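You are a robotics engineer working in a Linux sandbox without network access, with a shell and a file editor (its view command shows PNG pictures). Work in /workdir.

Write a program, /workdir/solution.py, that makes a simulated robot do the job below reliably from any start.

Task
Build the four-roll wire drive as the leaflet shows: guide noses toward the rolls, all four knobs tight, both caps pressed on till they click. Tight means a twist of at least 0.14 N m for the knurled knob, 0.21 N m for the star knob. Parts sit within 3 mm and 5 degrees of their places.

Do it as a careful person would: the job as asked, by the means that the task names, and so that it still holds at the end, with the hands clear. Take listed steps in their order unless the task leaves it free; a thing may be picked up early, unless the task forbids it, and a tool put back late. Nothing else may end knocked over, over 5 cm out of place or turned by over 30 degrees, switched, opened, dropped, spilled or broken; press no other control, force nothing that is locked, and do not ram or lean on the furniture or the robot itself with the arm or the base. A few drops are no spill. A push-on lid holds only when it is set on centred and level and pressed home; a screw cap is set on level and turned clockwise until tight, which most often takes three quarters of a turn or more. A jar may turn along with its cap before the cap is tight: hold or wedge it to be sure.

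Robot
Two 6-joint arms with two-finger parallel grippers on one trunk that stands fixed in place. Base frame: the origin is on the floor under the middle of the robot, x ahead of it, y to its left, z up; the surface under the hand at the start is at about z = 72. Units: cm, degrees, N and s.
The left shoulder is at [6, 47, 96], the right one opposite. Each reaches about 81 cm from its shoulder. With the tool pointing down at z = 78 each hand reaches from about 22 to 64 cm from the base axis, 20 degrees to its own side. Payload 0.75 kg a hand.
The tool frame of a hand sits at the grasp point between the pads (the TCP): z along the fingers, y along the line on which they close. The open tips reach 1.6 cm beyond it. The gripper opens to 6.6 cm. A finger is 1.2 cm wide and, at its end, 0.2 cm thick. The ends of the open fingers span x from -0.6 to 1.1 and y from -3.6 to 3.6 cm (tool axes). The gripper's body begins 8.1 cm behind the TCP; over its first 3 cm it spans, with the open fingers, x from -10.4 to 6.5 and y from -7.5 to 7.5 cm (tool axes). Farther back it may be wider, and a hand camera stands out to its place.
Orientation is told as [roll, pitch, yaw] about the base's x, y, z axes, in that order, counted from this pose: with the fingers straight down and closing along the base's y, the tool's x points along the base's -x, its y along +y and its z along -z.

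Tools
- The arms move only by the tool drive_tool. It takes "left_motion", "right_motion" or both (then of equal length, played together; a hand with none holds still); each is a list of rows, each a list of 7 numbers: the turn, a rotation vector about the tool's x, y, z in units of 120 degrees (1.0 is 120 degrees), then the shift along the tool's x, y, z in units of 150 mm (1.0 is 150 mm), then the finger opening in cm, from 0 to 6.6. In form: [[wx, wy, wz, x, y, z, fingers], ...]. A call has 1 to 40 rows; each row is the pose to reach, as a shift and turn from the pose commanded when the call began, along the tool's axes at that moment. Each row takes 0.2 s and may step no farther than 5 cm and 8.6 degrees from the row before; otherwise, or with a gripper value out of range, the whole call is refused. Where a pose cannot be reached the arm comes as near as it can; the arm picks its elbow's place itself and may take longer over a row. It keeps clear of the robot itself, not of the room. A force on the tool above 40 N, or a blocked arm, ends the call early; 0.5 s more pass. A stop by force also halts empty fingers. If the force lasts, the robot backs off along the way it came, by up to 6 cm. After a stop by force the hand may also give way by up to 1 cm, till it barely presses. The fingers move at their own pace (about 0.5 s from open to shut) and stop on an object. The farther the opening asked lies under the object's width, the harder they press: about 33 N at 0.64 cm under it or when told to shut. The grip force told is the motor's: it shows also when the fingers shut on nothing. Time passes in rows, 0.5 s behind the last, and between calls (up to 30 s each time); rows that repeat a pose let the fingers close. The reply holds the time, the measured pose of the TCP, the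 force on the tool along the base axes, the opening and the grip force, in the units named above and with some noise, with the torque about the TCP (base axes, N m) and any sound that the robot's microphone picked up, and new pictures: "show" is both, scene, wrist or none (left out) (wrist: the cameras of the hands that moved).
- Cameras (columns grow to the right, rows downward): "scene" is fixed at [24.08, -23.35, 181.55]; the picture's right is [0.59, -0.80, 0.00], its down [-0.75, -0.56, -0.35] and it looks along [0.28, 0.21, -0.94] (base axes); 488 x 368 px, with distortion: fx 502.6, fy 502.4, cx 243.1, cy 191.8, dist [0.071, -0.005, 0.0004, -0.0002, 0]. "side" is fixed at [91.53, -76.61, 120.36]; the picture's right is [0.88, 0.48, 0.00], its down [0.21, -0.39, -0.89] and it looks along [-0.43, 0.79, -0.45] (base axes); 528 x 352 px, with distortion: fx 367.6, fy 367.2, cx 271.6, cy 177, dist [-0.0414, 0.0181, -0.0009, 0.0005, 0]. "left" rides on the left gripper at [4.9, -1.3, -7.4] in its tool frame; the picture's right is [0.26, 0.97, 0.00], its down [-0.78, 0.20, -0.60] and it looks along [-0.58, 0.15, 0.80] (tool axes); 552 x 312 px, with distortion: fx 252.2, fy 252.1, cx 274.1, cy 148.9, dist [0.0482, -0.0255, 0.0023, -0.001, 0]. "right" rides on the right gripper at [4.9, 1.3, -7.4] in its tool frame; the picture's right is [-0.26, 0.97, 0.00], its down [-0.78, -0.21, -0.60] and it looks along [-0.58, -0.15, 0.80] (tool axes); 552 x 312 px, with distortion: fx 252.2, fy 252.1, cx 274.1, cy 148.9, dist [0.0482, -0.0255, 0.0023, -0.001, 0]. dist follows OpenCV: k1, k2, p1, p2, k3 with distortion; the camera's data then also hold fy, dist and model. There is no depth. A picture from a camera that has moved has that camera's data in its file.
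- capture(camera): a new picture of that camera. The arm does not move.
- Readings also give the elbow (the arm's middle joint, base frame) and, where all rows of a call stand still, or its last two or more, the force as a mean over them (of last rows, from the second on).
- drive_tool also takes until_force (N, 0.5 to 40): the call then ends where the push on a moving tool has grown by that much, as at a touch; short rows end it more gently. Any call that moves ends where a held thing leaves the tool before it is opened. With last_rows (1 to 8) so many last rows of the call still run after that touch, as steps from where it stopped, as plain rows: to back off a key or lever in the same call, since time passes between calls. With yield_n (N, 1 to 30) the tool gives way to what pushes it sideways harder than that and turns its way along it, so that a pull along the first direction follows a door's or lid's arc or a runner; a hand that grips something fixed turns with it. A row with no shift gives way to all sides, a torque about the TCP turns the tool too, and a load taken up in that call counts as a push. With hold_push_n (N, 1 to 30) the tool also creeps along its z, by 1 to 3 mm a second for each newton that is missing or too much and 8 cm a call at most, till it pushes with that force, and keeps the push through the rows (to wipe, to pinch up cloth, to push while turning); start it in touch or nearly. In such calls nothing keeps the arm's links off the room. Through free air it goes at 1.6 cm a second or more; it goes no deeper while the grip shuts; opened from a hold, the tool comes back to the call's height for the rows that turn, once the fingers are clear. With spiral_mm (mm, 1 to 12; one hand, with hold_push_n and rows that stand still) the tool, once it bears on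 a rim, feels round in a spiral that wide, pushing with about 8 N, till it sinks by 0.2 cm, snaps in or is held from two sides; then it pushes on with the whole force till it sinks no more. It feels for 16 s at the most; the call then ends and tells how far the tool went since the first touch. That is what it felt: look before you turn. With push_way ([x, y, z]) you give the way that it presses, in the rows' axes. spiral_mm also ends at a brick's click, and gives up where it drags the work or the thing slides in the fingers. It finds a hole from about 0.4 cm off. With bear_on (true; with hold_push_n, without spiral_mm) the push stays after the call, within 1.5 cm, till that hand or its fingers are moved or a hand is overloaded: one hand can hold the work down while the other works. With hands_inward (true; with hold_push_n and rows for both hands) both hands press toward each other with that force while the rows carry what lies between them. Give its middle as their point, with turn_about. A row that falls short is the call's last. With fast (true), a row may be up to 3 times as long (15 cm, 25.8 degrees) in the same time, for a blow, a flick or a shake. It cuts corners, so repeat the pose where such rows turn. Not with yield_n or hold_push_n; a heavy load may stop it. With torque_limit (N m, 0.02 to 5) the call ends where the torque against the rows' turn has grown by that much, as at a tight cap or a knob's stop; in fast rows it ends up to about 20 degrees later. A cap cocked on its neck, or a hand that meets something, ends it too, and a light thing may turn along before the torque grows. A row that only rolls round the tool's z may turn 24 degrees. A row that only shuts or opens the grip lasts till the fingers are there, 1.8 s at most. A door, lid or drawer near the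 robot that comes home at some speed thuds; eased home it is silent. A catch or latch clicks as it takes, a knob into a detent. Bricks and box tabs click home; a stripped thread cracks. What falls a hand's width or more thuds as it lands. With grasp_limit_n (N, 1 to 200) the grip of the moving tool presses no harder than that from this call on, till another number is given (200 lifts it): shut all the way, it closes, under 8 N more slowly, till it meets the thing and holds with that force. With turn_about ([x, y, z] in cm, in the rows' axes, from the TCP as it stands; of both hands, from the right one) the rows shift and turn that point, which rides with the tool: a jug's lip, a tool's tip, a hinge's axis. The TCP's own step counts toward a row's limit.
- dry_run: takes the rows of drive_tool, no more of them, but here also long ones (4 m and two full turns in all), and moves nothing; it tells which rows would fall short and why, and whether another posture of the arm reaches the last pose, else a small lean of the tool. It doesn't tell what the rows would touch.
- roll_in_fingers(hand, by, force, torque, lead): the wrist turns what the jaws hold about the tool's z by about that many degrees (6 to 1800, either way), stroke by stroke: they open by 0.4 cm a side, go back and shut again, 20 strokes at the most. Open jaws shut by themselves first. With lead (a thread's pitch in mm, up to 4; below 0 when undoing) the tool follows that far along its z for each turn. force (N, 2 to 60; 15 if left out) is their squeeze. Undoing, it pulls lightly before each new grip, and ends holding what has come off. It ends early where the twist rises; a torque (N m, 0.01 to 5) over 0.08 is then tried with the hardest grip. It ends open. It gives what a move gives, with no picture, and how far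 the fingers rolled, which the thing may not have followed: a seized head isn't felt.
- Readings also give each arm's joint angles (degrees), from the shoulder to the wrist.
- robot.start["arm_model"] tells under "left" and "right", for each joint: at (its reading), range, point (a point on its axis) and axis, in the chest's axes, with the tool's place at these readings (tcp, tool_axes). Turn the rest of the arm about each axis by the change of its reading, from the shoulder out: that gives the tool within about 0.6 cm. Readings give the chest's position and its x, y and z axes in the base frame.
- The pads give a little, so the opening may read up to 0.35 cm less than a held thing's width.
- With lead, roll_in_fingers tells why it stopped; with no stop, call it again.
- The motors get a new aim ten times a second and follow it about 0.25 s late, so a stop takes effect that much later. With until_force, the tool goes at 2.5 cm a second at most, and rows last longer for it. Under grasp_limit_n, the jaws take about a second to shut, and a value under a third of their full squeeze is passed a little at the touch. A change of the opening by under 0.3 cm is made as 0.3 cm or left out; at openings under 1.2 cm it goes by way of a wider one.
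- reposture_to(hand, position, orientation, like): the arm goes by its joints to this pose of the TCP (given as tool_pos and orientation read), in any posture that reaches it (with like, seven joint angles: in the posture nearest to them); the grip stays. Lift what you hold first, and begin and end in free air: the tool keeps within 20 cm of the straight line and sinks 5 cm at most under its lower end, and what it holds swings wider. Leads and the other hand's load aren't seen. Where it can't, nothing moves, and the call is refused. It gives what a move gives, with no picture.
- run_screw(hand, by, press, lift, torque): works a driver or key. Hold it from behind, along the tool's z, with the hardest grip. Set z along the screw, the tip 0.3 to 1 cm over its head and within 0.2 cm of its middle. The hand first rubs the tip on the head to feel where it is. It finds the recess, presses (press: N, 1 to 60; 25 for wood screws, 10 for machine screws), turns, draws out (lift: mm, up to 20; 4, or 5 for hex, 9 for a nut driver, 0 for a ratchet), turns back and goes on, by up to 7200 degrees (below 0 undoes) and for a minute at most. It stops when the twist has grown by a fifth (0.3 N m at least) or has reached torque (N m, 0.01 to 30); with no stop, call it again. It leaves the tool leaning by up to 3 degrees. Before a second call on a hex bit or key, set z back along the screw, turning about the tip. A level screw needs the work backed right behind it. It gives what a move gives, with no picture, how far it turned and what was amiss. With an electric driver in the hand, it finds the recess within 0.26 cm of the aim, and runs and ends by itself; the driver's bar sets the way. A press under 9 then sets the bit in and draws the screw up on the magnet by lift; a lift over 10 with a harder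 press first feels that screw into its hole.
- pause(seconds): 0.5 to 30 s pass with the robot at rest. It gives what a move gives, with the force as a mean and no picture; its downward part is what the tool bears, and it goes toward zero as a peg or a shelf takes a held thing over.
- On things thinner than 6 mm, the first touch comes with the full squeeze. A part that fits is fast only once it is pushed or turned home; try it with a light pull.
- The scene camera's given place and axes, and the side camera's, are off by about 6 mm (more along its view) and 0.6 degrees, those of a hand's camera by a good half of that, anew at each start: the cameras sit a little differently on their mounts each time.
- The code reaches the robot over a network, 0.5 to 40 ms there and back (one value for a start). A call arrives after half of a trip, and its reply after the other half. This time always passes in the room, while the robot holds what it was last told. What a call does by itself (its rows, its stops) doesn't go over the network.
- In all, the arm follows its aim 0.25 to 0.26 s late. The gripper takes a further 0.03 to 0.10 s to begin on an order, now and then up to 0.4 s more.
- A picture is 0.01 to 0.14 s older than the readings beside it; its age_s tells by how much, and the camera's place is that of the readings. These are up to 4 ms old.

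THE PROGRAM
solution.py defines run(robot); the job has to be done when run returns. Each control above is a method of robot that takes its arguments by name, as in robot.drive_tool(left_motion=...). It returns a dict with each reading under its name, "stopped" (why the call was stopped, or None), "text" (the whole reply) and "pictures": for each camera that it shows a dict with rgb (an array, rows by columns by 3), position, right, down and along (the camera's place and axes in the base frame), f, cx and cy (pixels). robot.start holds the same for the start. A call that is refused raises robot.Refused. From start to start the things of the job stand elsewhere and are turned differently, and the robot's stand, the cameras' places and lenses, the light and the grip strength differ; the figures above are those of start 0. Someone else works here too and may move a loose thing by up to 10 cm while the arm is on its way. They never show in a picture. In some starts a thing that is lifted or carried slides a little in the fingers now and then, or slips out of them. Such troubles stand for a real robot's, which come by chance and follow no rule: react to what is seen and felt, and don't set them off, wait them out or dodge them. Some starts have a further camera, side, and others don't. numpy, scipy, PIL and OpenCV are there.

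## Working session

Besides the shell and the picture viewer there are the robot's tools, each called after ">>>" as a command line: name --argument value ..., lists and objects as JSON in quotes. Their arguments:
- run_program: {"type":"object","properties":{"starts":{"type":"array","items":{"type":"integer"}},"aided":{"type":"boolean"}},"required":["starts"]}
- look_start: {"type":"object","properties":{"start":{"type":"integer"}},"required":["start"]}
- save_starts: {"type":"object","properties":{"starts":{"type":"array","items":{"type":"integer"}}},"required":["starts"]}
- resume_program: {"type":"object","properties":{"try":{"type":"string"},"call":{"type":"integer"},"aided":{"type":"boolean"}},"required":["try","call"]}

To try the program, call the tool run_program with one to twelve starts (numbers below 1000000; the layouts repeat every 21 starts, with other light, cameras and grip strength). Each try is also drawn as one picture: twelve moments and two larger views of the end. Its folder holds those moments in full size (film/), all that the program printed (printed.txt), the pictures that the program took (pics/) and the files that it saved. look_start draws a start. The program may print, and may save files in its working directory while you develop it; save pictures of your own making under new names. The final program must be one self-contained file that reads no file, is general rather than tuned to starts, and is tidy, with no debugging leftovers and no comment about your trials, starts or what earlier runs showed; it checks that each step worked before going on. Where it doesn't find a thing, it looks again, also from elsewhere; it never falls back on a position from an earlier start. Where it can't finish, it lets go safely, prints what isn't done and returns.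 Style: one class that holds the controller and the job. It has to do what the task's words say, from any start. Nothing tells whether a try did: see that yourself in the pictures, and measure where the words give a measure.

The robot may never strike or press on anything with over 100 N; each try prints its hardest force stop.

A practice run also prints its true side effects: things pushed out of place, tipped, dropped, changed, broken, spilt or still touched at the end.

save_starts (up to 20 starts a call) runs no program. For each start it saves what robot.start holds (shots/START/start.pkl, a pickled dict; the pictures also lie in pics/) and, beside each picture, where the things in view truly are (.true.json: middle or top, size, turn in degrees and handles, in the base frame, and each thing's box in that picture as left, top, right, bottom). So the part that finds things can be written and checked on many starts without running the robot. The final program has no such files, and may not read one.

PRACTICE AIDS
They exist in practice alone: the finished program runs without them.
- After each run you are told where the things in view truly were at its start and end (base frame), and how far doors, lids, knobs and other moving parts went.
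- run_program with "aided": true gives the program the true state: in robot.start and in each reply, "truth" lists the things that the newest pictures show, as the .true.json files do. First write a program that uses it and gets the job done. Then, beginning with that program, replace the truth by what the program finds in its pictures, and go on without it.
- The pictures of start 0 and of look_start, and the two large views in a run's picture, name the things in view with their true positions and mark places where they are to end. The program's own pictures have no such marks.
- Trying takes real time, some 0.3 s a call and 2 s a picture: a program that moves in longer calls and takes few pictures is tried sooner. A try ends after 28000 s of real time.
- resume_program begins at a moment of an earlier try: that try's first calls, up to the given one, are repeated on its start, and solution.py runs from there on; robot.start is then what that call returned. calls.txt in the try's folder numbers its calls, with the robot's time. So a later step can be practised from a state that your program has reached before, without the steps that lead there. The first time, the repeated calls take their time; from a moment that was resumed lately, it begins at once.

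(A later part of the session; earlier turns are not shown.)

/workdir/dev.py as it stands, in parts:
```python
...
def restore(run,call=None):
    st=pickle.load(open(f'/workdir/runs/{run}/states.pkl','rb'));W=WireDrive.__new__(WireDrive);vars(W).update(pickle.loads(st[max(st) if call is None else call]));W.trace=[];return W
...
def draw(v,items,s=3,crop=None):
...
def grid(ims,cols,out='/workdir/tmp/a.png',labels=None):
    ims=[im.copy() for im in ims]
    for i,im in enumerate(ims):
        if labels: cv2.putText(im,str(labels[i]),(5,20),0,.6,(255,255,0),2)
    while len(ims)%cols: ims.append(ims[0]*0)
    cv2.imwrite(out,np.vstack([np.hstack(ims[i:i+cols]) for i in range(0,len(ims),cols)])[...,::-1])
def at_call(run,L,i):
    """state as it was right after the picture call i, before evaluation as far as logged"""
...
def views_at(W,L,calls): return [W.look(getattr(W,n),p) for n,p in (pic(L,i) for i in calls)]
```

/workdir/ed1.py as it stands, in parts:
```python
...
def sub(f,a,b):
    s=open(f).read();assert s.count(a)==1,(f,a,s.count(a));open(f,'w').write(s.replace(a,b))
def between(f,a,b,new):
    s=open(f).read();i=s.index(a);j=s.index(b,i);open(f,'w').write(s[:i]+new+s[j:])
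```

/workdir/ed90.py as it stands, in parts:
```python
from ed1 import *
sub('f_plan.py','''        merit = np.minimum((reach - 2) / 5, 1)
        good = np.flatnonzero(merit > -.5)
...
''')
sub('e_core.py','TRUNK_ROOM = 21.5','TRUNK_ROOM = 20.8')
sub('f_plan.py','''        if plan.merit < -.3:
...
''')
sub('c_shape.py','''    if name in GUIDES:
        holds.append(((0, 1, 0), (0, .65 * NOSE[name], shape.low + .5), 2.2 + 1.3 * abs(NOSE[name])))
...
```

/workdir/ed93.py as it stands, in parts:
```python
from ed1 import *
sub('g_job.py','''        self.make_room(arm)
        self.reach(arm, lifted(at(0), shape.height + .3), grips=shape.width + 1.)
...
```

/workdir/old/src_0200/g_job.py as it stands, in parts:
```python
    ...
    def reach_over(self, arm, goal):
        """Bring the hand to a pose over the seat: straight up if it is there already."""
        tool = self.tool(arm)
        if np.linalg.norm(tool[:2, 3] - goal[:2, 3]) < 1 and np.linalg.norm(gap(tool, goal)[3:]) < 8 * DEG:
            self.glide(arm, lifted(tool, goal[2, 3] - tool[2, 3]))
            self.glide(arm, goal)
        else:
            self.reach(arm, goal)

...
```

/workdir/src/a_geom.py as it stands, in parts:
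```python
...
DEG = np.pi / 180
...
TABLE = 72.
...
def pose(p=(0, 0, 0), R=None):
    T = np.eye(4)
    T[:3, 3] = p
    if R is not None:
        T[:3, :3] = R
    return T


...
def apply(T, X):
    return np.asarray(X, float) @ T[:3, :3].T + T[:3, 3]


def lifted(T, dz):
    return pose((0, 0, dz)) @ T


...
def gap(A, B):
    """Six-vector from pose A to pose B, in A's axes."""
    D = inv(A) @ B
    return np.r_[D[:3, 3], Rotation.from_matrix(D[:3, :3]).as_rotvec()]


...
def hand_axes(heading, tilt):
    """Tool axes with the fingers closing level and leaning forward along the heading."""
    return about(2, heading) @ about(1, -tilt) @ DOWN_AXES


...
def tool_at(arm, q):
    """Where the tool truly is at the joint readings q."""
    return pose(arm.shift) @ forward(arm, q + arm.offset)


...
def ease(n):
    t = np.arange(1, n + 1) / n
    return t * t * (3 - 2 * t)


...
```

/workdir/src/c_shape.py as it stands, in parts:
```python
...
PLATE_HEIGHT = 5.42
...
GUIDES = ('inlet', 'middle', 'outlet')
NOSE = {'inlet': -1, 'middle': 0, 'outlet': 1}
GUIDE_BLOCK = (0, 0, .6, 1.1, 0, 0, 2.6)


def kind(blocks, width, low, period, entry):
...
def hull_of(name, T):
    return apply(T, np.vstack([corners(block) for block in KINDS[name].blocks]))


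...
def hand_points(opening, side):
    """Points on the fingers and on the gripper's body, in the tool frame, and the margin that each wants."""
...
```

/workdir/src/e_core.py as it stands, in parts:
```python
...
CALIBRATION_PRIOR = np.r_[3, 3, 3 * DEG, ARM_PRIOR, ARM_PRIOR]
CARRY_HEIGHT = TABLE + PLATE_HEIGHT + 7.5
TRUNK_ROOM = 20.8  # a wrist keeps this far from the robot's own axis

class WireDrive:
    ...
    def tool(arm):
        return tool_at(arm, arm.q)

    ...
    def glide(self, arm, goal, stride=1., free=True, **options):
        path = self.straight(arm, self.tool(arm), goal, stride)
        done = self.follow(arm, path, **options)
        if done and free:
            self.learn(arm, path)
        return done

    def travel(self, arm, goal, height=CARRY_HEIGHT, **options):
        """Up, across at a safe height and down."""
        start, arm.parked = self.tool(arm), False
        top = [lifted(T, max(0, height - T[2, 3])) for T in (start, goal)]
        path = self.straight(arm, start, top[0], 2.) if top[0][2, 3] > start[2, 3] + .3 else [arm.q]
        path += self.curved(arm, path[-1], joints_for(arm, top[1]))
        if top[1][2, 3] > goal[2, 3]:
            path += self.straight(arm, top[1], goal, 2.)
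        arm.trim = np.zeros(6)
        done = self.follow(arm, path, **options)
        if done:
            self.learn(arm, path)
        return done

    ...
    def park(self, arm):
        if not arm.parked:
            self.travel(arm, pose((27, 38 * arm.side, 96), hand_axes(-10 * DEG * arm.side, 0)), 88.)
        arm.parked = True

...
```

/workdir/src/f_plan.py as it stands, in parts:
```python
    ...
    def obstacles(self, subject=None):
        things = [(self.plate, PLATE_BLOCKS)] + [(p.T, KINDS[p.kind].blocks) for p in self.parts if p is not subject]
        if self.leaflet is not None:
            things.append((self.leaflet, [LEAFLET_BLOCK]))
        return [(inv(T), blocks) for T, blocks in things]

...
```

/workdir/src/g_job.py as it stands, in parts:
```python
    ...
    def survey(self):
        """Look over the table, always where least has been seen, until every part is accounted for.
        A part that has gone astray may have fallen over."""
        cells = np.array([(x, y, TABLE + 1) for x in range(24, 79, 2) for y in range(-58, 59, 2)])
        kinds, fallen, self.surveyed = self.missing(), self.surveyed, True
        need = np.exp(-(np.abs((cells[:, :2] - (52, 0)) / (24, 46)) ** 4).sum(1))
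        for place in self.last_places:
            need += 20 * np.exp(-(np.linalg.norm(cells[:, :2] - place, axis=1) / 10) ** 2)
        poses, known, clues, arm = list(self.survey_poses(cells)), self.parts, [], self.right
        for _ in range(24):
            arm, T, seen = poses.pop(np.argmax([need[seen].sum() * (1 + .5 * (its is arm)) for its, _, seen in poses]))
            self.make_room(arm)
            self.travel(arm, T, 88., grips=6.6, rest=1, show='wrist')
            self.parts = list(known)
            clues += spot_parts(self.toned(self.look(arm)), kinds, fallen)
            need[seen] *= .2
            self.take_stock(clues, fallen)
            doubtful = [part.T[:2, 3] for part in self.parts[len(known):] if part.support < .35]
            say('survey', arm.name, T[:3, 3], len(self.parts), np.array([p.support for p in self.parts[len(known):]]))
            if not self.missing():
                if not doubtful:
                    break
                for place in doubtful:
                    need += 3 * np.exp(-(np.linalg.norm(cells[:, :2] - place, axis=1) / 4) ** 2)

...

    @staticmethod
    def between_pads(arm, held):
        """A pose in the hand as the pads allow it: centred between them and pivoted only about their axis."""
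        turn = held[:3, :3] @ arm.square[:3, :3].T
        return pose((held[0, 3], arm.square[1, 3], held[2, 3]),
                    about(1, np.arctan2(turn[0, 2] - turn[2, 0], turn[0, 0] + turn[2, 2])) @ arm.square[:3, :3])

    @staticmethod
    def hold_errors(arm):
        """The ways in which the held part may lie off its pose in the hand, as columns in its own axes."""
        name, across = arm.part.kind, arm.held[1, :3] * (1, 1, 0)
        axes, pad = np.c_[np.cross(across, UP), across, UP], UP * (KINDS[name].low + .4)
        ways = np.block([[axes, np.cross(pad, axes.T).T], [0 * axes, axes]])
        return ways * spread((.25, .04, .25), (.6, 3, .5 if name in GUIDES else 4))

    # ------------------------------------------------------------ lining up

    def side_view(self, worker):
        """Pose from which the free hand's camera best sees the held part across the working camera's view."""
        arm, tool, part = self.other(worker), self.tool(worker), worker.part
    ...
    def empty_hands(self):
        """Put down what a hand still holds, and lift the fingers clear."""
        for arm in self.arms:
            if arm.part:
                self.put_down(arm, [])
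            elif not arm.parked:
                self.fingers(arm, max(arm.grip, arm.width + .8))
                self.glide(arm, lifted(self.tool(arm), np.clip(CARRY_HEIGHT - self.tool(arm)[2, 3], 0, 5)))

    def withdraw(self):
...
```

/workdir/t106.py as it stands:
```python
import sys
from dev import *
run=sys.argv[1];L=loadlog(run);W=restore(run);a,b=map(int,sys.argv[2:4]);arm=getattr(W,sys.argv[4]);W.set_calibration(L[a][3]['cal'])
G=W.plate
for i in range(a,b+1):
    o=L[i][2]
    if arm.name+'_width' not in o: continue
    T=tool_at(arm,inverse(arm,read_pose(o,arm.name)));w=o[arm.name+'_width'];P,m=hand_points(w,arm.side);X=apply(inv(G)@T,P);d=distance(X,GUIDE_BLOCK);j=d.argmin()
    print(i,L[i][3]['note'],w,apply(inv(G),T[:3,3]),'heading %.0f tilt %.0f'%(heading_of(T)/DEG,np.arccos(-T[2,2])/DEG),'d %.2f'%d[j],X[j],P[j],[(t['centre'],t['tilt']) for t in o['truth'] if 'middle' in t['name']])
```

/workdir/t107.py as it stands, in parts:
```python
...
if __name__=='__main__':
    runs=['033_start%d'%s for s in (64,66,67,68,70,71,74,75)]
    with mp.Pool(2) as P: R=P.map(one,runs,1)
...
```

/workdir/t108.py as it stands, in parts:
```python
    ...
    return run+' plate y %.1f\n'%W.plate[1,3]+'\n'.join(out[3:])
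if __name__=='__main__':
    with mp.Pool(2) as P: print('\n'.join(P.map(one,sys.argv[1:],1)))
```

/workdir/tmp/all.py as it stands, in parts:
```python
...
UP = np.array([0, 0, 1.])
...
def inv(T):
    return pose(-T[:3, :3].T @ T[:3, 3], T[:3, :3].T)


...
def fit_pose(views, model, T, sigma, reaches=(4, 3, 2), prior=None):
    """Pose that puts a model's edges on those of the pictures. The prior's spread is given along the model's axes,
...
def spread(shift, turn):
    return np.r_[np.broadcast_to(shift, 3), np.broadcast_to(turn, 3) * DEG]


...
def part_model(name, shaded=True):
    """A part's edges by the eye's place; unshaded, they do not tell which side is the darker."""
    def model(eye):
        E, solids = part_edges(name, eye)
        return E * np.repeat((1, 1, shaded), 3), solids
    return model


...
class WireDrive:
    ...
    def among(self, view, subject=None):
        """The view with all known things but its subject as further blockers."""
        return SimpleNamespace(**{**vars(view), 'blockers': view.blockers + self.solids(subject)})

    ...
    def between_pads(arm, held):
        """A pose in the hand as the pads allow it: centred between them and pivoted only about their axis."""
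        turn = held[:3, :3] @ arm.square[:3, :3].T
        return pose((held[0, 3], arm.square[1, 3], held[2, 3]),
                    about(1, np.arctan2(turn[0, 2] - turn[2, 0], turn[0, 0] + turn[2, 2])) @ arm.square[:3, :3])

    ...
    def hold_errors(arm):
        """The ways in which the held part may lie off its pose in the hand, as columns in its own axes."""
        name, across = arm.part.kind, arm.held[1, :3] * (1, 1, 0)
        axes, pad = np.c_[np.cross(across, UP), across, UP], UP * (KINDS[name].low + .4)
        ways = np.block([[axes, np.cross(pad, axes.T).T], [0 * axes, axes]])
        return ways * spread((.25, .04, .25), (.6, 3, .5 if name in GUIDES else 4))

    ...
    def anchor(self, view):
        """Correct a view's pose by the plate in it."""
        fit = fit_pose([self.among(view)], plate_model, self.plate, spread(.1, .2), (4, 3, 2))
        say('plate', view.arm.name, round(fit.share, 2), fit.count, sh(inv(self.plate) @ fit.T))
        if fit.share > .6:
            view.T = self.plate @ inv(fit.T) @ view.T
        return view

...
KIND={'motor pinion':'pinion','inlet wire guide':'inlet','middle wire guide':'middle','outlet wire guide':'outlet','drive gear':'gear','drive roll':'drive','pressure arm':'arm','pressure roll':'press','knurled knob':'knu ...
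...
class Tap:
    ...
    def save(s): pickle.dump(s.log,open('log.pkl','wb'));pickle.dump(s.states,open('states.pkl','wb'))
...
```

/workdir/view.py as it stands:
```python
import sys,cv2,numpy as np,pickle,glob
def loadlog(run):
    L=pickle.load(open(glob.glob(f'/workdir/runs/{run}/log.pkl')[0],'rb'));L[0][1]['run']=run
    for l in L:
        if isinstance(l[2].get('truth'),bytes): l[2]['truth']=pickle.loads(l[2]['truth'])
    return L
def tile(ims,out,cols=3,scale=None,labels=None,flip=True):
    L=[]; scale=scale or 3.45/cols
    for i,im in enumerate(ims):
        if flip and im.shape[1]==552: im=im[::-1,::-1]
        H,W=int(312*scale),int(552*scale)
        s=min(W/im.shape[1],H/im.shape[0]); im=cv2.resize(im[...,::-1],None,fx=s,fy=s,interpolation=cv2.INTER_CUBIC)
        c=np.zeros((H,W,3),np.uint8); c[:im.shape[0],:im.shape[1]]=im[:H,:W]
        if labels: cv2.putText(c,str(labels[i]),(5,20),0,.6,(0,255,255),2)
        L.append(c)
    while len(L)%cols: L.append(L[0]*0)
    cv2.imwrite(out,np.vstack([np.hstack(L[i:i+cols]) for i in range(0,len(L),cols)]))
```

```bash
cd /workdir; cat > ed60.py <<'EOF'
from ed1 import *
sub('c_shape.py',"GUIDE_BLOCK = (0, 0, .6, 1.1, 0, 0, 2.6)\n","GUIDE_BLOCK = (0, 0, .6, 1.1, 0, 0, 2.6)\nGUIDE_ROOM = (0, 0, .6, 1.1, 0, 0, 3.1)  # a seated guide is upset by the lightest touch on its top\n")
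sub('f_plan.py',"""for p in self.parts if p is not subject]
        if self.leaflet""","""for p in self.parts if p is not subject]
        things += [(p.T, [GUIDE_ROOM]) for p in self.parts if p.placed and p.kind in GUIDES and p is not subject]
        if self.leaflet""")
sub('e_core.py',"CARRY_HEIGHT = TABLE + PLATE_HEIGHT + 7.5\n","CARRY_HEIGHT = TABLE + PLATE_HEIGHT + 5.9  # of the lowest point of a hand and its load\n")
between('e_core.py',"    @staticmethod\n    def curved","    @staticmethod\n    def learn",'''    @staticmethod
    def lowest(arm, tool):
        """Height of the lowest point of the hand and of what it holds, at a tool pose."""
        load = [hull_of(arm.part.kind, arm.held)] if arm.part else []
        return apply(tool, np.vstack([hand_points(arm.width, arm.side)[0], *load]))[:, 2].min()

    def curved(self, arm, start, goal):
        """Eased line in joint space, which keeps the wrist from folding, raised wherever it would dip."""
        ends = tool_at(arm, start), tool_at(arm, goal)
        n = int(1.5 * max(np.linalg.norm(gap(*ends)[:3]) / 3.3, np.abs(goal - start).max() / (8 * DEG))) + 2
        levels, path = [self.lowest(arm, T) for T in ends], []
        for t in ease(n):
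            q = start + (goal - start) * t
            T = tool_at(arm, q)
            dip = max(0, np.interp(t, (0, 1), levels) - self.lowest(arm, T))
            path.append(q - np.eye(6)[1] * dip / np.linalg.norm((T[:3, 3] - arm.shoulder)[:2]))
        return path

''')
sub('e_core.py',"max(0, height - T[2, 3])) for T","max(0, height - self.lowest(arm, T))) for T")
sub('e_core.py',"hand_axes(-10 * DEG * arm.side, 0)), 88.)","hand_axes(-10 * DEG * arm.side, 0)), CARRY_HEIGHT + 3)")
sub('g_job.py',"self.travel(arm, T, 88., grips","self.travel(arm, T, CARRY_HEIGHT + 3, grips")
sub('g_job.py',"""                self.glide(arm, lifted(self.tool(arm), np.clip(CARRY_HEIGHT - self.tool(arm)[2, 3], 0, 5)))
""","""                tool = self.tool(arm)
                self.glide(arm, lifted(tool, np.clip(CARRY_HEIGHT - self.lowest(arm, tool), 0, 5)))
""")
EOF
(cd src; PYTHONPATH=.. python ../ed60.py); python t108.py 033_start70 033_start66; python t106.py 033_start70 274 282 left 2>&1 | cut -c1-220 | head; python t106.py 033_start70 274 282 right 2>&1 | cut -c1-220 | head; grep -n "def ease" -A4 src/a_geom.py; grep -n "def joints_for" -A14 src/a_geom.py; grep -n "def inverse" -A26 src/a_geom.py;  grep -n "def reach_margin" -A8 src/a_geom.py
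```

```text
033_start70 plate y -4.0
pinion    0.0 merit 0.99 r tilt 12 d 2.55 n>0 71
gear      3.6 merit 0.58 l tilt 30 d 0.56 n>0 13
gear     -3.6 merit 1.00 r tilt 12 d 1.33 n>0 11
drive     3.6 merit 0.99 r tilt 24 d 0.77 n>0 13
drive    -3.6 merit 1.00 r tilt 12 d 1.23 n>0 12
knurl     3.6 merit 1.00 l tilt 24 d 1.27 n>0 13  strokes r tilt 36 half 55 worth 1.37 d 0.61
knurl    -3.6 merit 1.00 r tilt 12 d 1.44 n>0 13  strokes r tilt 6 half 55 worth 1.44 d 0.64
arm       3.6 merit 0.85 r tilt 36 d 1.03 n>0 39
arm      -3.6 merit 1.00 r tilt 18 d 1.11 n>0 66
star      3.6 merit 0.55 r tilt 48 d 1.35 n>0 5  strokes r tilt 48 half 16 worth 0.65 d 0.50
star     -3.6 merit 1.00 r tilt 30 d 3.52 n>0 5  strokes r tilt 42 half 42 worth 1.12 d 1.53
press     3.6 merit 0.72 r tilt 30 d 0.35 n>0 5
press    -3.6 merit 0.90 r tilt 18 d 0.46 n>0 7
cap       3.6 merit 1.00 l tilt 30 d 1.21 n>0 10
cap      -3.6 merit 1.00 r tilt 18 d 1.13 n>0 10
033_start66 plate y 5.8
pinion    0.0 merit 0.99 l tilt 12 d 2.55 n>0 69
gear      3.6 merit 0.99 l tilt 12 d 1.36 n>0 9
gear     -3.6 merit 0.41 l tilt 24 d 0.15 n>0 12
drive     3.6 merit 0.99 l tilt 12 d 0.65 n>0 10
drive    -3.6 merit 0.99 l tilt 24 d 0.79 n>0 13
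knurl     3.6 merit 1.00 l tilt 12 d 1.38 n>0 12  strokes l tilt 6 half 55 worth 1.44 d 0.65
knurl    -3.6 merit 1.00 l tilt 24 d 0.67 n>0 13  strokes l tilt 36 half 55 worth 1.37 d 0.60
arm       3.6 merit 1.00 l tilt 18 d 1.11 n>0 65
arm      -3.6 merit 0.89 l tilt 30 d 0.76 n>0 30
star      3.6 merit 0.99 l tilt 30 d 3.52 n>0 5  strokes l tilt 42 half 42 worth 1.12 d 1.53
star     -3.6 merit 0.59 l tilt 48 d 1.43 n>0 3  strokes l tilt 45 half 18 worth 0.70 d 1.02
press     3.6 merit 0.89 l tilt 18 d 0.47 n>0 6
press    -3.6 merit 0.71 l tilt 30 d 0.36 n>0 5
cap       3.6 merit 1.00 l tilt 18 d 1.15 n>0 8
cap      -3.6 merit 1.00 l tilt 30 d 1.87 n>0 9
274 insert drive 3.8 [-2.30 -3.18  4.32] heading -72 tilt 43 d 1.03 [ 0.16 -1.63  3.48] [1.09 2.82 0.10] [([54.0, -4.5, 78.8], 0)]
275 insert drive 3.8 [-2.25 -3.12  4.33] heading -72 tilt 43 d 1.01 [ 0.22 -1.57  3.49] [1.09 2.82 0.10] [([54.0, -4.5, 78.8], 0)]
276 insert drive 3.8 [-2.22 -3.20  3.52] heading -72 tilt 43 d 0.54 [ 0.24 -1.64  2.69] [1.09 2.82 0.10] [([54.0, -4.5, 78.8], 0)]
277 insert drive 3.8 [-2.20 -3.22  3.53] heading -72 tilt 43 d 0.55 [ 0.36 -0.94  3.15] [ 1.26  3.14 -0.70] [([54.0, -4.5, 78.8], 0)]
278 insert drive 3.8 [-2.20 -3.24  3.09] heading -72 tilt 43 d 0.11 [ 0.36 -0.95  2.71] [ 1.26  3.14 -0.70] [([54.0, -4.5, 78.8], 0)]
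279 release drive 3.8 [-2.19 -3.28  3.11] heading -72 tilt 43 d 0.14 [ 0.36 -0.99  2.74] [ 1.26  3.14 -0.70] [([54.0, -4.5, 78.8], 0)]
280 release drive 6.49 [-2.24 -3.35  3.17] heading -72 tilt 43 d 0.18 [ 0.59 -0.96  2.78] [ 1.26  3.44 -0.70] [([54.2, -4.5, 78.9], 14)]
281 release drive 6.49 [-2.13 -3.32  5.86] heading -71 tilt 43 d 2.30 [ 1.03 -2.49  4.38] [0.85 3.28 1.20] [([54.2, -4.4, 78.9], 13)]
274 insert drive 6.6 [ -5.74 -13.01   7.47] heading 71 tilt 42 d 12.54 [ -2.23 -12.94   6.42] [-0.19 -3.30  1.60] [([54.0, -4.5, 78.8], 0)]
275 insert drive 6.6 [ -5.74 -13.00   7.47] heading 71 tilt 42 d 12.53 [ -2.23 -12.93   6.42] [-0.19 -3.30  1.60] [([54.0, -4.5, 78.8], 0)]
276 insert drive 6.6 [ -5.71 -12.98   7.46] heading 71 tilt 42 d 12.51 [ -2.20 -12.91   6.41] [-0.19 -3.30  1.60] [([54.0, -4.5, 78.8], 0)]
277 insert drive 6.6 [ -5.70 -12.97   7.46] heading 71 tilt 42 d 12.50 [ -2.19 -12.90   6.41] [-0.19 -3.30  1.60] [([54.0, -4.5, 78.8], 0)]
278 insert drive 6.6 [ -5.69 -12.96   7.43] heading 71 tilt 42 d 12.48 [ -2.18 -12.89   6.38] [-0.19 -3.30  1.60] [([54.0, -4.5, 78.8], 0)]
279 release drive 6.6 [ -5.69 -12.96   7.43] heading 71 tilt 42 d 12.48 [ -2.18 -12.89   6.38] [-0.19 -3.30  1.60] [([54.0, -4.5, 78.8], 0)]
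280 release drive 6.6 [ -5.69 -12.96   7.43] heading 71 tilt 42 d 12.48 [ -2.18 -12.89   6.38] [-0.19 -3.30  1.60] [([54.2, -4.5, 78.9], 14)]
281 release drive 6.6 [ -5.69 -12.96   7.43] heading 71 tilt 42 d 12.48 [ -2.18 -12.89   6.38] [-0.19 -3.30  1.60] [([54.2, -4.4, 78.9], 13)]
136:def ease(n):
137-    t = np.arange(1, n + 1) / n
138-    return t * t * (3 - 2 * t)
139-
140-
119:def joints_for(arm, T):
120-    """Joint readings at which the tool truly is at the pose T."""
121-    return inverse(arm, pose(-arm.shift) @ T) - arm.offset
122-
123-
124-def reach_margin(q):
125-    """Degrees that the joints keep from their limits and from the wrist's singularity."""
126-    _, shoulder, elbow, roll, pitch, twist = q / DEG
127-    return min(-9.5 - shoulder, (elbow - 8) / 2, (pitch - 12) / 2, (120 - pitch) / 2, 150 - elbow,
128-               (150 - abs(roll)) / 4, (170 - abs(twist)) / 4)
129-
130-
131-def read_pose(reply, name):
132-    R = Rotation.from_euler('xyz', reply[name + '_orientation'], degrees=True).as_matrix()
133-    return pose(reply[name + '_tool_pos'], R @ DOWN_AXES)
101:def inverse(arm, T):
102-    """Elbow-up joint angles for a tool pose; out of reach, the elbow comes out straight."""
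103-    _, upper, fore, _, _, hand = arm.links
104-    d = T[:3, 3] - hand * T[:3, 2] - arm.shoulder
105-    D = np.linalg.norm(d)
106-    waist = np.arctan2(d[1], d[0])
107-    elbow = np.arccos(np.clip((D * D - upper ** 2 - fore ** 2) / (2 * upper * fore), -1, 1))
108-    shoulder = -np.arcsin(d[2] / D) - np.arctan2(fore * np.sin(elbow), upper + fore * np.cos(elbow))
109-    M = (about(2, waist) @ about(1, shoulder + elbow)).T @ T[:3, :3] @ LINK_TO_TOOL.T
110-    return np.array([waist, shoulder, elbow, np.arctan2(M[1, 0], -M[2, 0]),
111-                     np.arccos(np.clip(M[0, 0], -1, 1)), np.arctan2(M[0, 1], M[0, 2])])
112-
113-
114-def tool_at(arm, q):
115-    """Where the tool truly is at the joint readings q."""
116-    return pose(arm.shift) @ forward(arm, q + arm.offset)
117-
118-
119-def joints_for(arm, T):
120-    """Joint readings at which the tool truly is at the pose T."""
121-    return inverse(arm, pose(-arm.shift) @ T) - arm.offset
122-
123-
124-def reach_margin(q):
125-    """Degrees that the joints keep from their limits and from the wrist's singularity."""
126-    _, shoulder, elbow, roll, pitch, twist = q / DEG
127-    return min(-9.5 - shoulder, (elbow - 8) / 2, (pitch - 12) / 2, (120 - pitch) / 2, 150 - elbow,
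124:def reach_margin(q):
125-    """Degrees that the joints keep from their limits and from the wrist's singularity."""
126-    _, shoulder, elbow, roll, pitch, twist = q / DEG
127-    return min(-9.5 - shoulder, (elbow - 8) / 2, (pitch - 12) / 2, (120 - pitch) / 2, 150 - elbow,
128-               (150 - abs(roll)) / 4, (170 - abs(twist)) / 4)
129-
130-
131-def read_pose(reply, name):
132-    R = Rotation.from_euler('xyz', reply[name + '_orientation'], degrees=True).as_matrix()
```

```bash
cd /workdir; sed -i 's/GUIDE_ROOM = (0, 0, .6, 1.1, 0, 0, 3.1)/GUIDE_ROOM = (0, 0, .6, 1.1, 0, 0, 3.)/' src/c_shape.py; python t108.py 033_start70 033_start66 | grep -E "gear|star|plate"; awk -F'[][ ]' '$2>=495 && $2<=560' runs/033_start68/say.txt | cut -c1-170 | grep -v -E "plate|hover" | head -70
```

```text
033_start70 plate y -4.0
gear      3.6 merit 0.69 l tilt 36 d 0.63 n>0 13
gear     -3.6 merit 1.00 r tilt 12 d 1.33 n>0 11
star      3.6 merit 0.55 r tilt 48 d 1.35 n>0 5  strokes r tilt 48 half 18 worth 0.69 d 0.50
star     -3.6 merit 1.00 r tilt 30 d 3.52 n>0 5  strokes r tilt 42 half 42 worth 1.12 d 1.53
033_start66 plate y 5.8
gear      3.6 merit 0.99 l tilt 12 d 1.36 n>0 9
gear     -3.6 merit 0.46 l tilt 24 d 0.33 n>0 12
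star      3.6 merit 0.99 l tilt 30 d 3.52 n>0 5  strokes l tilt 42 half 42 worth 1.12 d 1.53
star     -3.6 merit 0.59 l tilt 48 d 1.43 n>0 3  strokes l tilt 45 half 18 worth 0.70 d 1.02
[495 1488s]   h 0 [-0.02 -0.03  1.25 -0.19 -0.15  0.56] 0.03 [-0.8, -2.0, 2.0] 1.0
[496 1489s]   h 0 [ 0.03  0.00  0.81 -0.19 -0.15  0.45] 0.05 [0.5, 0.1, 1.5] 0.5
[497 1490s]   h 0 [ 0.03 -0.01  0.49 -0.43 -0.28  0.57] 0.05 [0.1, -0.6, 0.3] -0.7
[498 1491s]   h 0 [ 0.04  0.01  0.13 -0.26 -0.42  0.72] 0.08 [3.0, 2.4, 1.9] 0.9
[499 1492s]   h 0 [ 0.04 -0.04 -0.05 -0.19 -0.54  0.77] 0.05 [3.0, 1.1, 2.8] 1.8
[501 1492s] hold 0.74 108 [-0.03  0.00 -0.06  0.69  0.15 -0.16] [ 1.04 -0.14  2.89]
[501 1492s] wide 0.8 107 [-0.03  0.01 -0.07  0.89  0.14 -0.14]
[501 1492s] home True [-0.03 -0.15 -0.06  0.41 -0.34  0.63]
[501 1492s] seated 0 [-0.03 -0.15 -0.06  0.41 -0.34  0.63] [('middle ', [54.0, -4.5, 78.8], -90.0, 0), ('outlet ', [54.0, -11.9, 78.8], -90.0, 0), ('pressur', [59.4, -8.1
[503 1496s] release 1.73 [ 0.06 -0.06 -0.01]
[506 1498s] confirm False 0.94 143 [-0.01 -0.06 -0.01  0.00  0.00  0.78] [('middle ', [54.0, -4.5, 78.8], -90.0, 0), ('outlet ', [54.0, -11.9, 78.8], -90.0, 0), ('pressur
[506 1498s] DONE arm 1497.6
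[510 1514s] first 0.97 101 0.63 [-0.05 -0.17 -0.12  0.00  0.00  1.25]
[510 1514s] plan star right   0.72 0.72
[511 1519s] second 0.95 208 [ 0.01 -0.01  0.01  0.00  0.00 -0.14]
[513 1523s] down miss [0.10 0.11 0.15]
[514 1524s] width 3.09 22.9 [0.18 0.17 0.13]
[514 1524s] seat merit 0.71
[517 1536s] hold 0.49 188 [ 0.02  0.02 -0.02  0.90 -0.29 -1.13] [ 1.43 -0.02  2.25]
[517 1536s] wide 0.55 176 [-0.11 -0.15 -0.26  7.78 -2.67 -3.21]
[517 1536s] SETBACK star it did not go onto its place
[519 1541s] seat merit 0.97
[522 1555s]   h 0.57 [ 0.11 -0.05  0.62 -0.01 -0.25 -0.36] [-1.2, -4.8, 1.4]
[523 1556s]   h 0.12 [ 0.11 -0.08  0.14 -0.10 -0.21 -0.36] [-1.7, -4.3, 0.4]
[524 1557s]   h -0.36 [-0.15 -0.06 -0.01  0.05  0.09 -0.29] [-1.0, -1.7, 6.7]
[525 1558s]   h -0.51 [-0.19 -0.05 -0.01  0.27  0.28 -0.19] [-2.5, -3.2, 9.5]
[527 1560s] release 5.739999999999999 [-0.01  0.00  0.01]
[530 1575s] first 0.96 101 0.65 [ 0.08  0.07  0.01  0.00  0.00 -0.18]
[530 1575s] plan star right   0.72 0.72
[531 1579s] second 0.93 208 [ 0.01 -0.05 -0.07  0.00  0.00 -0.20]
[533 1583s] down miss [-0.01 -0.08  0.01]
[534 1584s] width 3.13 22.9 [ 0.05 -0.02 -0.01]
[534 1584s] seat merit 0.83
[538 1599s] hold 0.47 179 [-0.03  0.12  0.02 -1.42  0.76 -0.73] [ 1.22 -0.04  2.17]
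[538 1599s] wide 0.56 185 [-0.01  0.08  0.05  0.41  0.51 -3.39]
[538 1599s] SETBACK star it did not go onto its place
[540 1604s] seat merit 0.97
[543 1617s]   h 0.73 [-0.13  0.02  0.76  0.26  0.15 -0.18] [-1.6, -3.9, 1.1]
[544 1618s]   h 0.26 [-0.17  0.01  0.17  0.27  0.28 -0.23] [-1.3, -5.3, 2.1]
[545 1619s]   h -0.33 [-0.02  0.07 -0.04  0.25  0.08 -0.21] [-2.6, -6.4, 6.6]
[546 1620s]   h -0.54 [ 0.05  0.07 -0.10 -0.07 -0.08 -0.18] [-4.2, -6.6, 11.3]
[548 1622s] release 5.779999999999999 [0.00 0.00 0.00]
[551 1637s] first 0.94 101 0.65 [-0.04  0.07  0.01  0.00  0.00  0.26]
[551 1637s] plan star right   0.72 0.72
[552 1641s] second 0.95 208 [-0.01  0.02 -0.04  0.00  0.00 -0.19]
[554 1645s] down miss [-0.07 -0.02  0.05]
[555 1646s] width 3.09 22.9 [-0.04  0.03 -0.00]
[555 1646s] seat merit 0.77
[559 1662s] hold 0.55 179 [ 0.04 -0.11  0.02  1.33  0.50  1.09] [ 1.31 -0.04  2.14]
[559 1662s] wide 0.58 178 [ 0.05 -0.12  0.02  1.28  0.45  1.64]
```

```bash
cd /workdir; cat > t109.py <<'EOF'
import sys,dev
from dev import *
dev.say=lambda *a:None
ims=[];labs=[]
for spec in sys.argv[1:]:
    run,i=spec.split(':');i=int(i);L=loadlog(run)
    calls=[j for j in range(i-2,i+1) if any(k in('left','right') for k in (L[j][2].get('pictures') or {}))][-2:]
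    W=at_call(run,L,i);views=[W.anchor(v) for v in views_at(W,L,calls)];arm=views[-1].arm
    st=restore(run,max(k for k in pickle.load(open(f'runs/{run}/states.pkl','rb')) if k<i));
    part=arm.part;model=part_model(part.kind);hand=views[-1].T@inv(arm.mount);guess=hand@arm.held
    vs=[W.among(v,part) for v in views];fit=fit_pose(vs,model,guess,W.hold_errors(arm),(7,5,3,2),hand@W.between_pads(arm,arm.held))
    for v in vs:
        f=fit_pose([v],model,fit.T,spread(.001,.01),(2,));labs.append('%.2f n%d'%(f.share,f.count));print(spec,labs[-1],'overall %.2f'%fit.overall)
        ims.append(draw(v,[],4,(fit.T[:3,3]+UP,190)));ims.append(draw(v,[(model,fit.T,(255,0,0))],4,(fit.T[:3,3]+UP,190)));labs.append('')
grid(ims,4,labels=labs)
EOF
python t109.py 033_start68:517 033_start68:538 033_start69:822; grep -h " hold " runs/03[13]_*/say.txt | awk '{b=int($4*20)/20; c[b]++} END{for(k in c) print k,c[k]}' | sort -n
```

```text
033_start68:517 0.53 n84 overall 0.69
033_start68:517 0.93 n105 overall 0.69
033_start68:538 0.44 n76 overall 0.68
033_start68:538 0.97 n102 overall 0.68
033_start69:822 0.39 n85 overall 0.57
033_start69:822 0.81 n108 overall 0.57
0.25 1
0.35 2
0.4 7
0.45 2
0.5 2
0.55 6
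0.65 17
0.7 30
0.75 82
0.8 126
0.85 96
0.9 82
0.95 26
```

View /workdir/tmp/a.png

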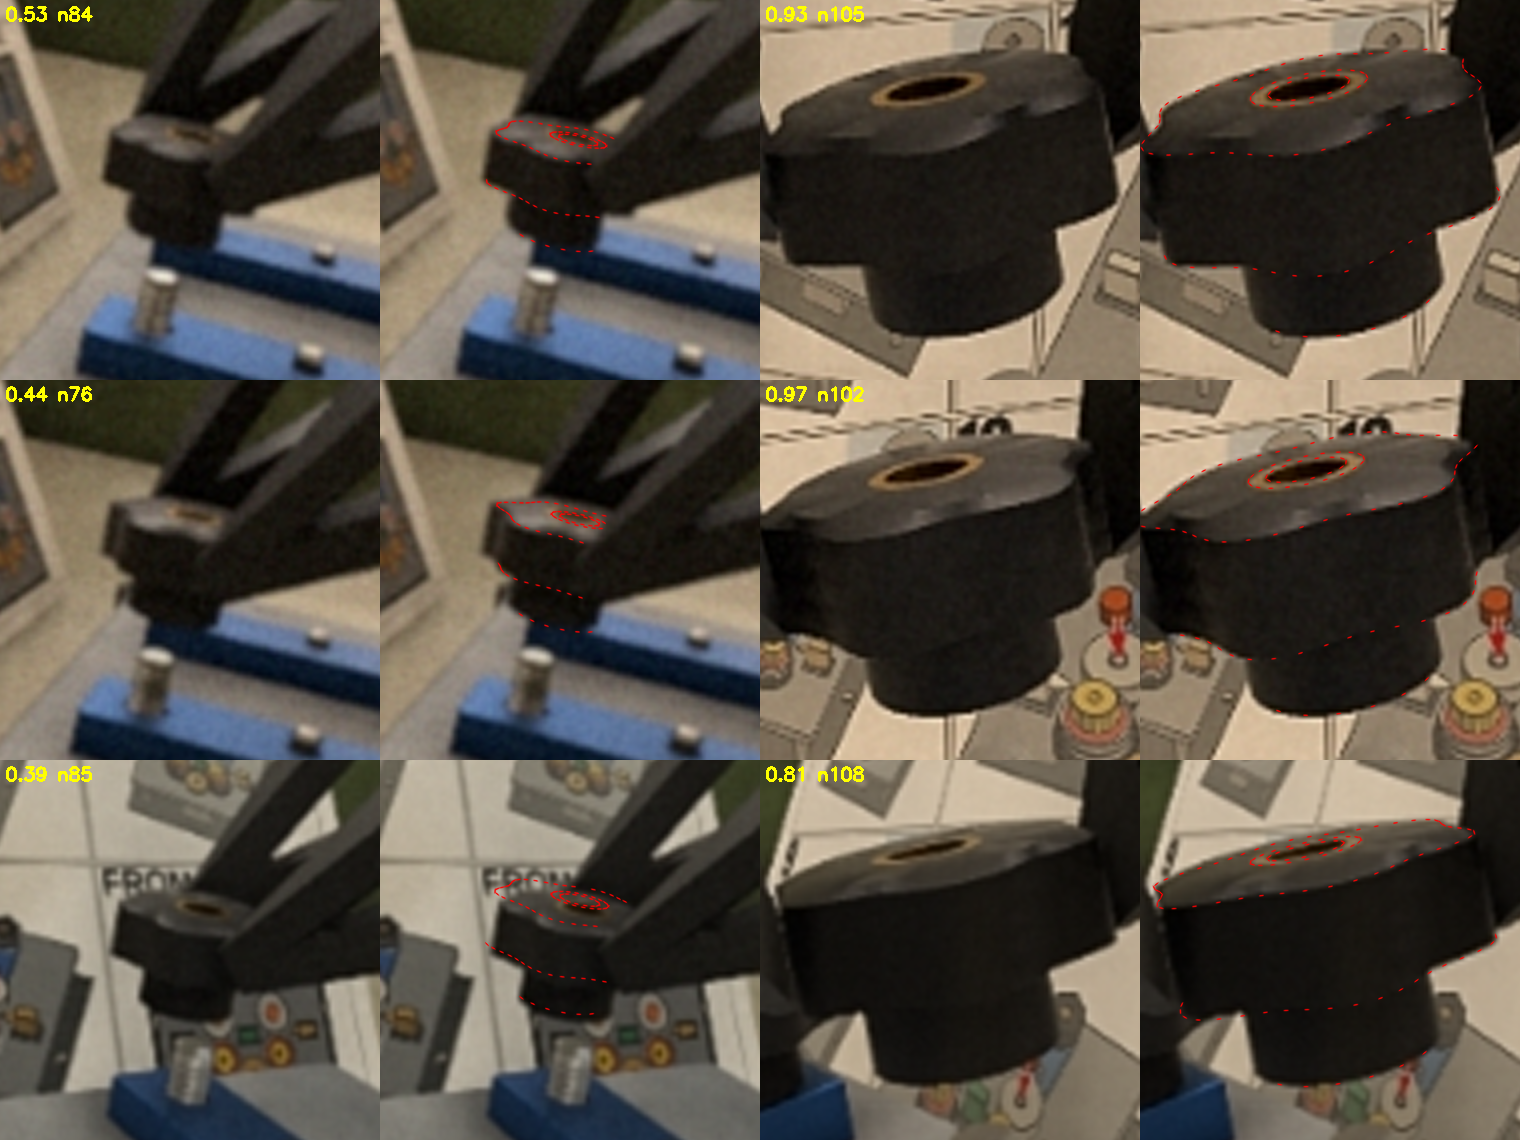

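```bash
cd /workdir; for f in runs/03[13]_*/say.txt; do awk -v f=$f '/plan /{p=$4} / hold /&&$4<0.6{print f,p,$0; getline; print "      ",$0; getline; print "      ",$0}' $f; done | cut -c1-150
```

```text
runs/031_start53/say.txt arm [470 1460s] hold 0.43 171 [ 0.04  0.30 -0.27  2.27 -1.28 -0.85] [ 1.87 -0.13  2.83]
       [470 1460s] wide 0.89 170 [ 0.01  0.23 -0.26 -1.16 -0.03 -3.02]
       [471 1463s]    hover [ 0.08 -0.10  0.00]
runs/031_start55/say.txt arm [441 1409s] hold 0.56 145 [-0.05 -0.12  0.04 -1.80  0.85  0.64] [1.60 0.03 2.45]
       [441 1409s] wide 0.65 141 [-0.07 -0.13  0.10 -2.77  1.37  0.39]
       [442 1413s]    hover [-0.01 -0.09 -0.30]
runs/031_start55/say.txt star [495 1539s] hold 0.56 177 [ 0.01  0.04  0.01  0.77 -0.46  1.74] [ 1.31 -0.04  2.40]
       [495 1539s] wide 0.61 179 [-0.00  0.08  0.00  1.31 -0.30  1.24]
       [496 1543s]    hover [ 0.21 -0.05  0.34]
runs/033_start65/say.txt outlet [136 431s] hold 0.54 90 [ 0.01 -0.12 -0.22 -2.80 -0.26  0.06] [0.60 0.02 2.80]
       [136 431s] wide 0.82 89 [ 0.02 -0.13 -0.31 -4.55 -0.19 -0.09]
       [137 434s]    hover [-0.24  0.36 -0.10]
runs/033_start66/say.txt arm [426 1291s] hold 0.29 151 [-0.04  0.13 -0.06  0.55 -0.04 -0.21] [1.39 0.02 2.62]
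       [426 1291s] wide 0.4 123 [ -0.04  -0.15   0.65 -17.81  -2.50   1.09]
       [426 1291s] SETBACK arm it did not go onto its place
runs/033_start66/say.txt arm [486 1439s] hold 0.43 155 [-0.04  0.14  0.05  3.02  1.08 -0.20] [1.72 0.05 2.37]
       [486 1439s] wide 0.46 121 [ 0.24 -0.80  0.61 -9.73 -3.02 -1.55]
       [486 1439s] SETBACK arm it did not go onto its place
runs/033_start66/say.txt arm [523 1545s] hold 0.42 159 [-0.05  0.20 -0.06  2.66  0.50 -0.20] [1.82 0.02 2.47]
       [523 1545s] wide 0.49 130 [  0.10  -0.24   0.26 -11.46  -4.81  -0.09]
       [523 1545s] SETBACK arm it did not go onto its place
runs/033_start66/say.txt arm [558 1655s] hold 0.41 154 [-0.01  0.01 -0.05  0.23  0.38  0.25] [ 1.55 -0.01  2.49]
       [558 1655s] wide 0.48 118 [  0.18  -0.49   0.57 -14.19  -3.96   2.30]
       [558 1655s] SETBACK arm it did not go onto its place
runs/033_start66/say.txt arm [592 1763s] hold 0.42 155 [-0.06  0.16  0.05  3.48  1.69 -0.13] [1.76 0.05 2.31]
       [592 1763s] wide 0.51 125 [-0.20  0.36  0.53 -9.43 -3.68 -1.21]
       [592 1763s] SETBACK arm it did not go onto its place
runs/033_start66/say.txt arm [628 1869s] hold 0.39 156 [-0.02  0.09 -0.00 -0.01 -0.02 -0.15] [1.70 0.08 2.56]
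       [628 1869s] wide 0.53 118 [  0.26  -0.59   0.60 -10.28  -3.86  -0.10]
       [628 1869s] SETBACK arm it did not go onto its place
runs/033_start68/say.txt outlet [131 416s] hold 0.59 95 [-0.06 -0.07 -0.03  0.58  1.24 -0.51] [ 0.31 -0.06  2.08]
       [131 416s] wide 0.72 94 [-0.04  0.15 -0.32 -0.58  0.48 -0.07]
       [132 419s]    hover [-0.09 -0.10 -0.34]
runs/033_start68/say.txt star [517 1536s] hold 0.49 188 [ 0.02  0.02 -0.02  0.90 -0.29 -1.13] [ 1.43 -0.02  2.25]
       [517 1536s] wide 0.55 176 [-0.11 -0.15 -0.26  7.78 -2.67 -3.21]
       [517 1536s] SETBACK star it did not go onto its place
runs/033_start68/say.txt star [538 1599s] hold 0.47 179 [-0.03  0.12  0.02 -1.42  0.76 -0.73] [ 1.22 -0.04  2.17]
       [538 1599s] wide 0.56 185 [-0.01  0.08  0.05  0.41  0.51 -3.39]
       [538 1599s] SETBACK star it did not go onto its place
runs/033_start68/say.txt star [559 1662s] hold 0.55 179 [ 0.04 -0.11  0.02  1.33  0.50  1.09] [ 1.31 -0.04  2.14]
       [559 1662s] wide 0.58 178 [ 0.05 -0.12  0.02  1.28  0.45  1.64]
       [560 1666s]    hover [ 0.08  0.05 -0.15]
runs/033_start69/say.txt arm [497 1460s] hold 0.57 172 [-0.02  0.12  0.07  0.17  0.39 -0.21] [ 1.79 -0.13  2.45]
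       [497 1460s] wide 0.61 173 [-0.02  0.03  0.09 -2.75  0.41 -0.28]
       [498 1464s]    hover [0.09 0.01 0.06]
runs/033_start69/say.txt arm [508 1473s] hold 0.59 114 [-0.13  0.09  0.04  0.86 -1.00  0.30] [1.72 0.01 2.48]
       [508 1473s] wide 0.62 115 [-0.13  0.08  0.04  0.92 -1.01  0.31]
       [508 1473s] home True [-0.04  0.14  0.14  0.75 -1.29  0.20]
runs/033_start69/say.txt star [822 2273s] hold 0.41 192 [ 0.45 -0.02 -0.05 -0.49 -1.88 -0.34] [ 1.23 -0.01  2.54]
       [822 2273s] wide 0.61 189 [ 0.38  0.09 -0.15  0.48  1.85  6.54]
       [822 2273s] SETBACK star it did not go onto its place
runs/033_start73/say.txt gear [196 520s] hold 0.5 81 [-0.01  0.06 -0.02 -1.12 -0.98  0.91] [0.28 0.04 1.78]
       [196 520s] wide 0.87 86 [ 0.11  0.37 -0.43 -1.61 -0.35  0.19]
       [197 523s]    hover [-0.21 -0.14 -0.17]
runs/033_start74/say.txt arm [467 1520s] hold 0.43 162 [-0.02  0.06 -0.04  2.08 -0.53 -1.09] [1.99 0.05 2.39]
       [467 1520s] wide 0.84 170 [-0.00  0.47 -0.27  1.03  0.45 -4.54]
       [468 1524s]    hover [ 0.10 -0.15  0.09]
runs/033_start74/say.txt star [497 1585s] hold 0.37 158 [-0.12 -0.13 -0.08 -1.98  1.17 10.92] [1.44 0.09 2.25]
       [497 1585s] wide 0.82 168 [-0.00  0.07 -0.40 -2.77 -0.71 -1.01]
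       [498 1589s]    hover [ 0.09 -0.13  0.23]
```

```bash
cd /workdir; cat > t110.py <<'EOF'
import sys,dev
from dev import *
import multiprocessing as mp
dev.say=lambda *a:None
def one(run):
    L=loadlog(run);out=[]
    calls=[i for i in range(150,len(L)) if any(k in('left','right') for k in (L[i][2].get('pictures') or {})) and L[i][3]['note'].startswith(('release','over'))]
    for i in calls[::(1 if run[-2:] in('66','70') else 3)]:
        W=at_call(run,L,i);v=W.anchor(views_at(W,L,[i])[0])
        for p in W.parts:
            if p.placed and p.kind in GUIDES:
                tilt=[t['tilt'] for t in L[i][2]['truth'] if KIND[t['name']]==p.kind]
                if not tilt: continue
                a=W.among(v,p);g=fit_pose([a],part_model(p.kind,False),p.T,spread(.06,1),(3,2));d=gap(p.T,g.T)
                out.append((GUIDES.index(p.kind),g.share,g.count,np.abs(d[:3]).max(),np.abs(d[3:]).max()/DEG,np.linalg.norm(v.T[:3,3]-p.T[:3,3]),tilt[0],i,int(run[-2:])))
    return np.array(out)
if __name__=='__main__':
    runs=['033_start%d'%s for s in (66,70,64,67,68,69,71,74,75)]
    with mp.Pool(2) as P: R=P.map(one,runs,1)
    A=np.vstack(R);np.save('tmp/t110.npy',A)
    for lo,hi in((1,20),(20,35),(35,99)):
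        for g in range(3):
            m=(A[:,0]==g)&(A[:,2]>=lo)&(A[:,2]<hi)&(A[:,6]<4)
            if m.any(): print('seated',lo,GUIDES[g],m.sum(),np.percentile(A[m,1],(0,5,10,25,50,75)),np.percentile(A[m,3],(50,95)),np.percentile(A[m,4],(50,95)))
    m=(A[:,6]>4)&(A[:,2]>0);B=A[m];print(len(B));print(B[np.argsort(-B[:,1])][:25,1:])
EOF
time python t110.py
```

```text
seated 1 inlet 24 [0.60 0.67 0.67 0.77 0.88 0.91] [0.03 0.05] [0.32 0.66]
seated 1 middle 30 [0.50 0.56 0.66 0.70 0.78 0.85] [0.02 0.06] [0.24 0.73]
seated 1 outlet 21 [0.43 0.67 0.67 0.72 0.84 0.89] [0.02 0.04] [0.28 0.88]
seated 20 inlet 31 [0.79 0.83 0.86 0.89 0.93 0.96] [0.03 0.05] [0.56 0.96]
seated 20 middle 41 [0.57 0.68 0.72 0.82 0.88 0.94] [0.02 0.04] [0.74 1.16]
seated 20 outlet 37 [0.59 0.66 0.70 0.73 0.85 0.91] [0.03 0.07] [0.74 1.08]
seated 35 inlet 77 [0.54 0.77 0.80 0.85 0.90 0.94] [0.03 0.06] [0.64 1.37]
seated 35 middle 56 [0.76 0.81 0.82 0.85 0.89 0.93] [0.03 0.05] [0.63 1.60]
seated 35 outlet 81 [0.68 0.74 0.79 0.84 0.87 0.92] [0.03 0.06] [0.91 1.64]
47
[[   0.75    6.00    0.03    0.31   24.46   63.00 1136.00   66.00]
 [   0.67    4.00    0.03    0.31   15.20   13.00  295.00   70.00]
 [   0.65   32.00    0.04    0.70   12.37   13.00  375.00   70.00]
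 [   0.65   15.00    0.02    0.64   11.57   13.00  811.00   70.00]
 [   0.63   28.00    0.10    0.67   21.41   13.00  823.00   70.00]
 [   0.61   29.00    0.03    1.00   24.51   13.00  477.00   70.00]
 [   0.58   22.00    0.06    0.88   21.42   64.00  662.00   66.00]
 [   0.58   22.00    0.05    0.35   21.44   64.00  591.00   66.00]
 [   0.58   29.00    0.02    0.74   10.69   13.00  283.00   70.00]
 [   0.58   29.00    0.04    0.42   24.58   13.00  461.00   70.00]
 [   0.58   36.00    0.07    0.62   18.54   13.00  504.00   70.00]
 [   0.54   22.00    0.04    0.85   21.33   64.00  679.00   66.00]
 [   0.54   22.00    0.03    0.10   21.26   64.00  557.00   66.00]
 [   0.54   26.00    0.04    0.64   20.98   64.00 1086.00   66.00]
 [   0.53   28.00    0.04    0.48   20.72   63.00 1101.00   66.00]
 [   0.52   19.00    0.00    0.57   25.57   13.00  374.00   70.00]
 [   0.52   19.00    0.05    0.38   24.57   63.00 1125.00   66.00]
 [   0.50   22.00    0.05    0.18   21.31   64.00  522.00   66.00]
 [   0.50   22.00    0.02    0.24   21.17   64.00  485.00   66.00]
 [   0.50   14.00    0.05    0.61   11.52   13.00  797.00   70.00]
 [   0.50   22.00    0.04    0.98   23.09   13.00  517.00   70.00]
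 [   0.50   14.00    0.08    0.48   16.59   13.00  505.00   70.00]
 [   0.50   22.00    0.04    0.43   21.22   64.00  627.00   66.00]
 [   0.50    2.00    0.00    0.01   23.09   64.00  907.00   66.00]
 [   0.50    8.00    0.06    0.61   13.02   13.00  824.00   70.00]]
real	0m6.504s
user	0m11.717s
sys	0m0.284s
```

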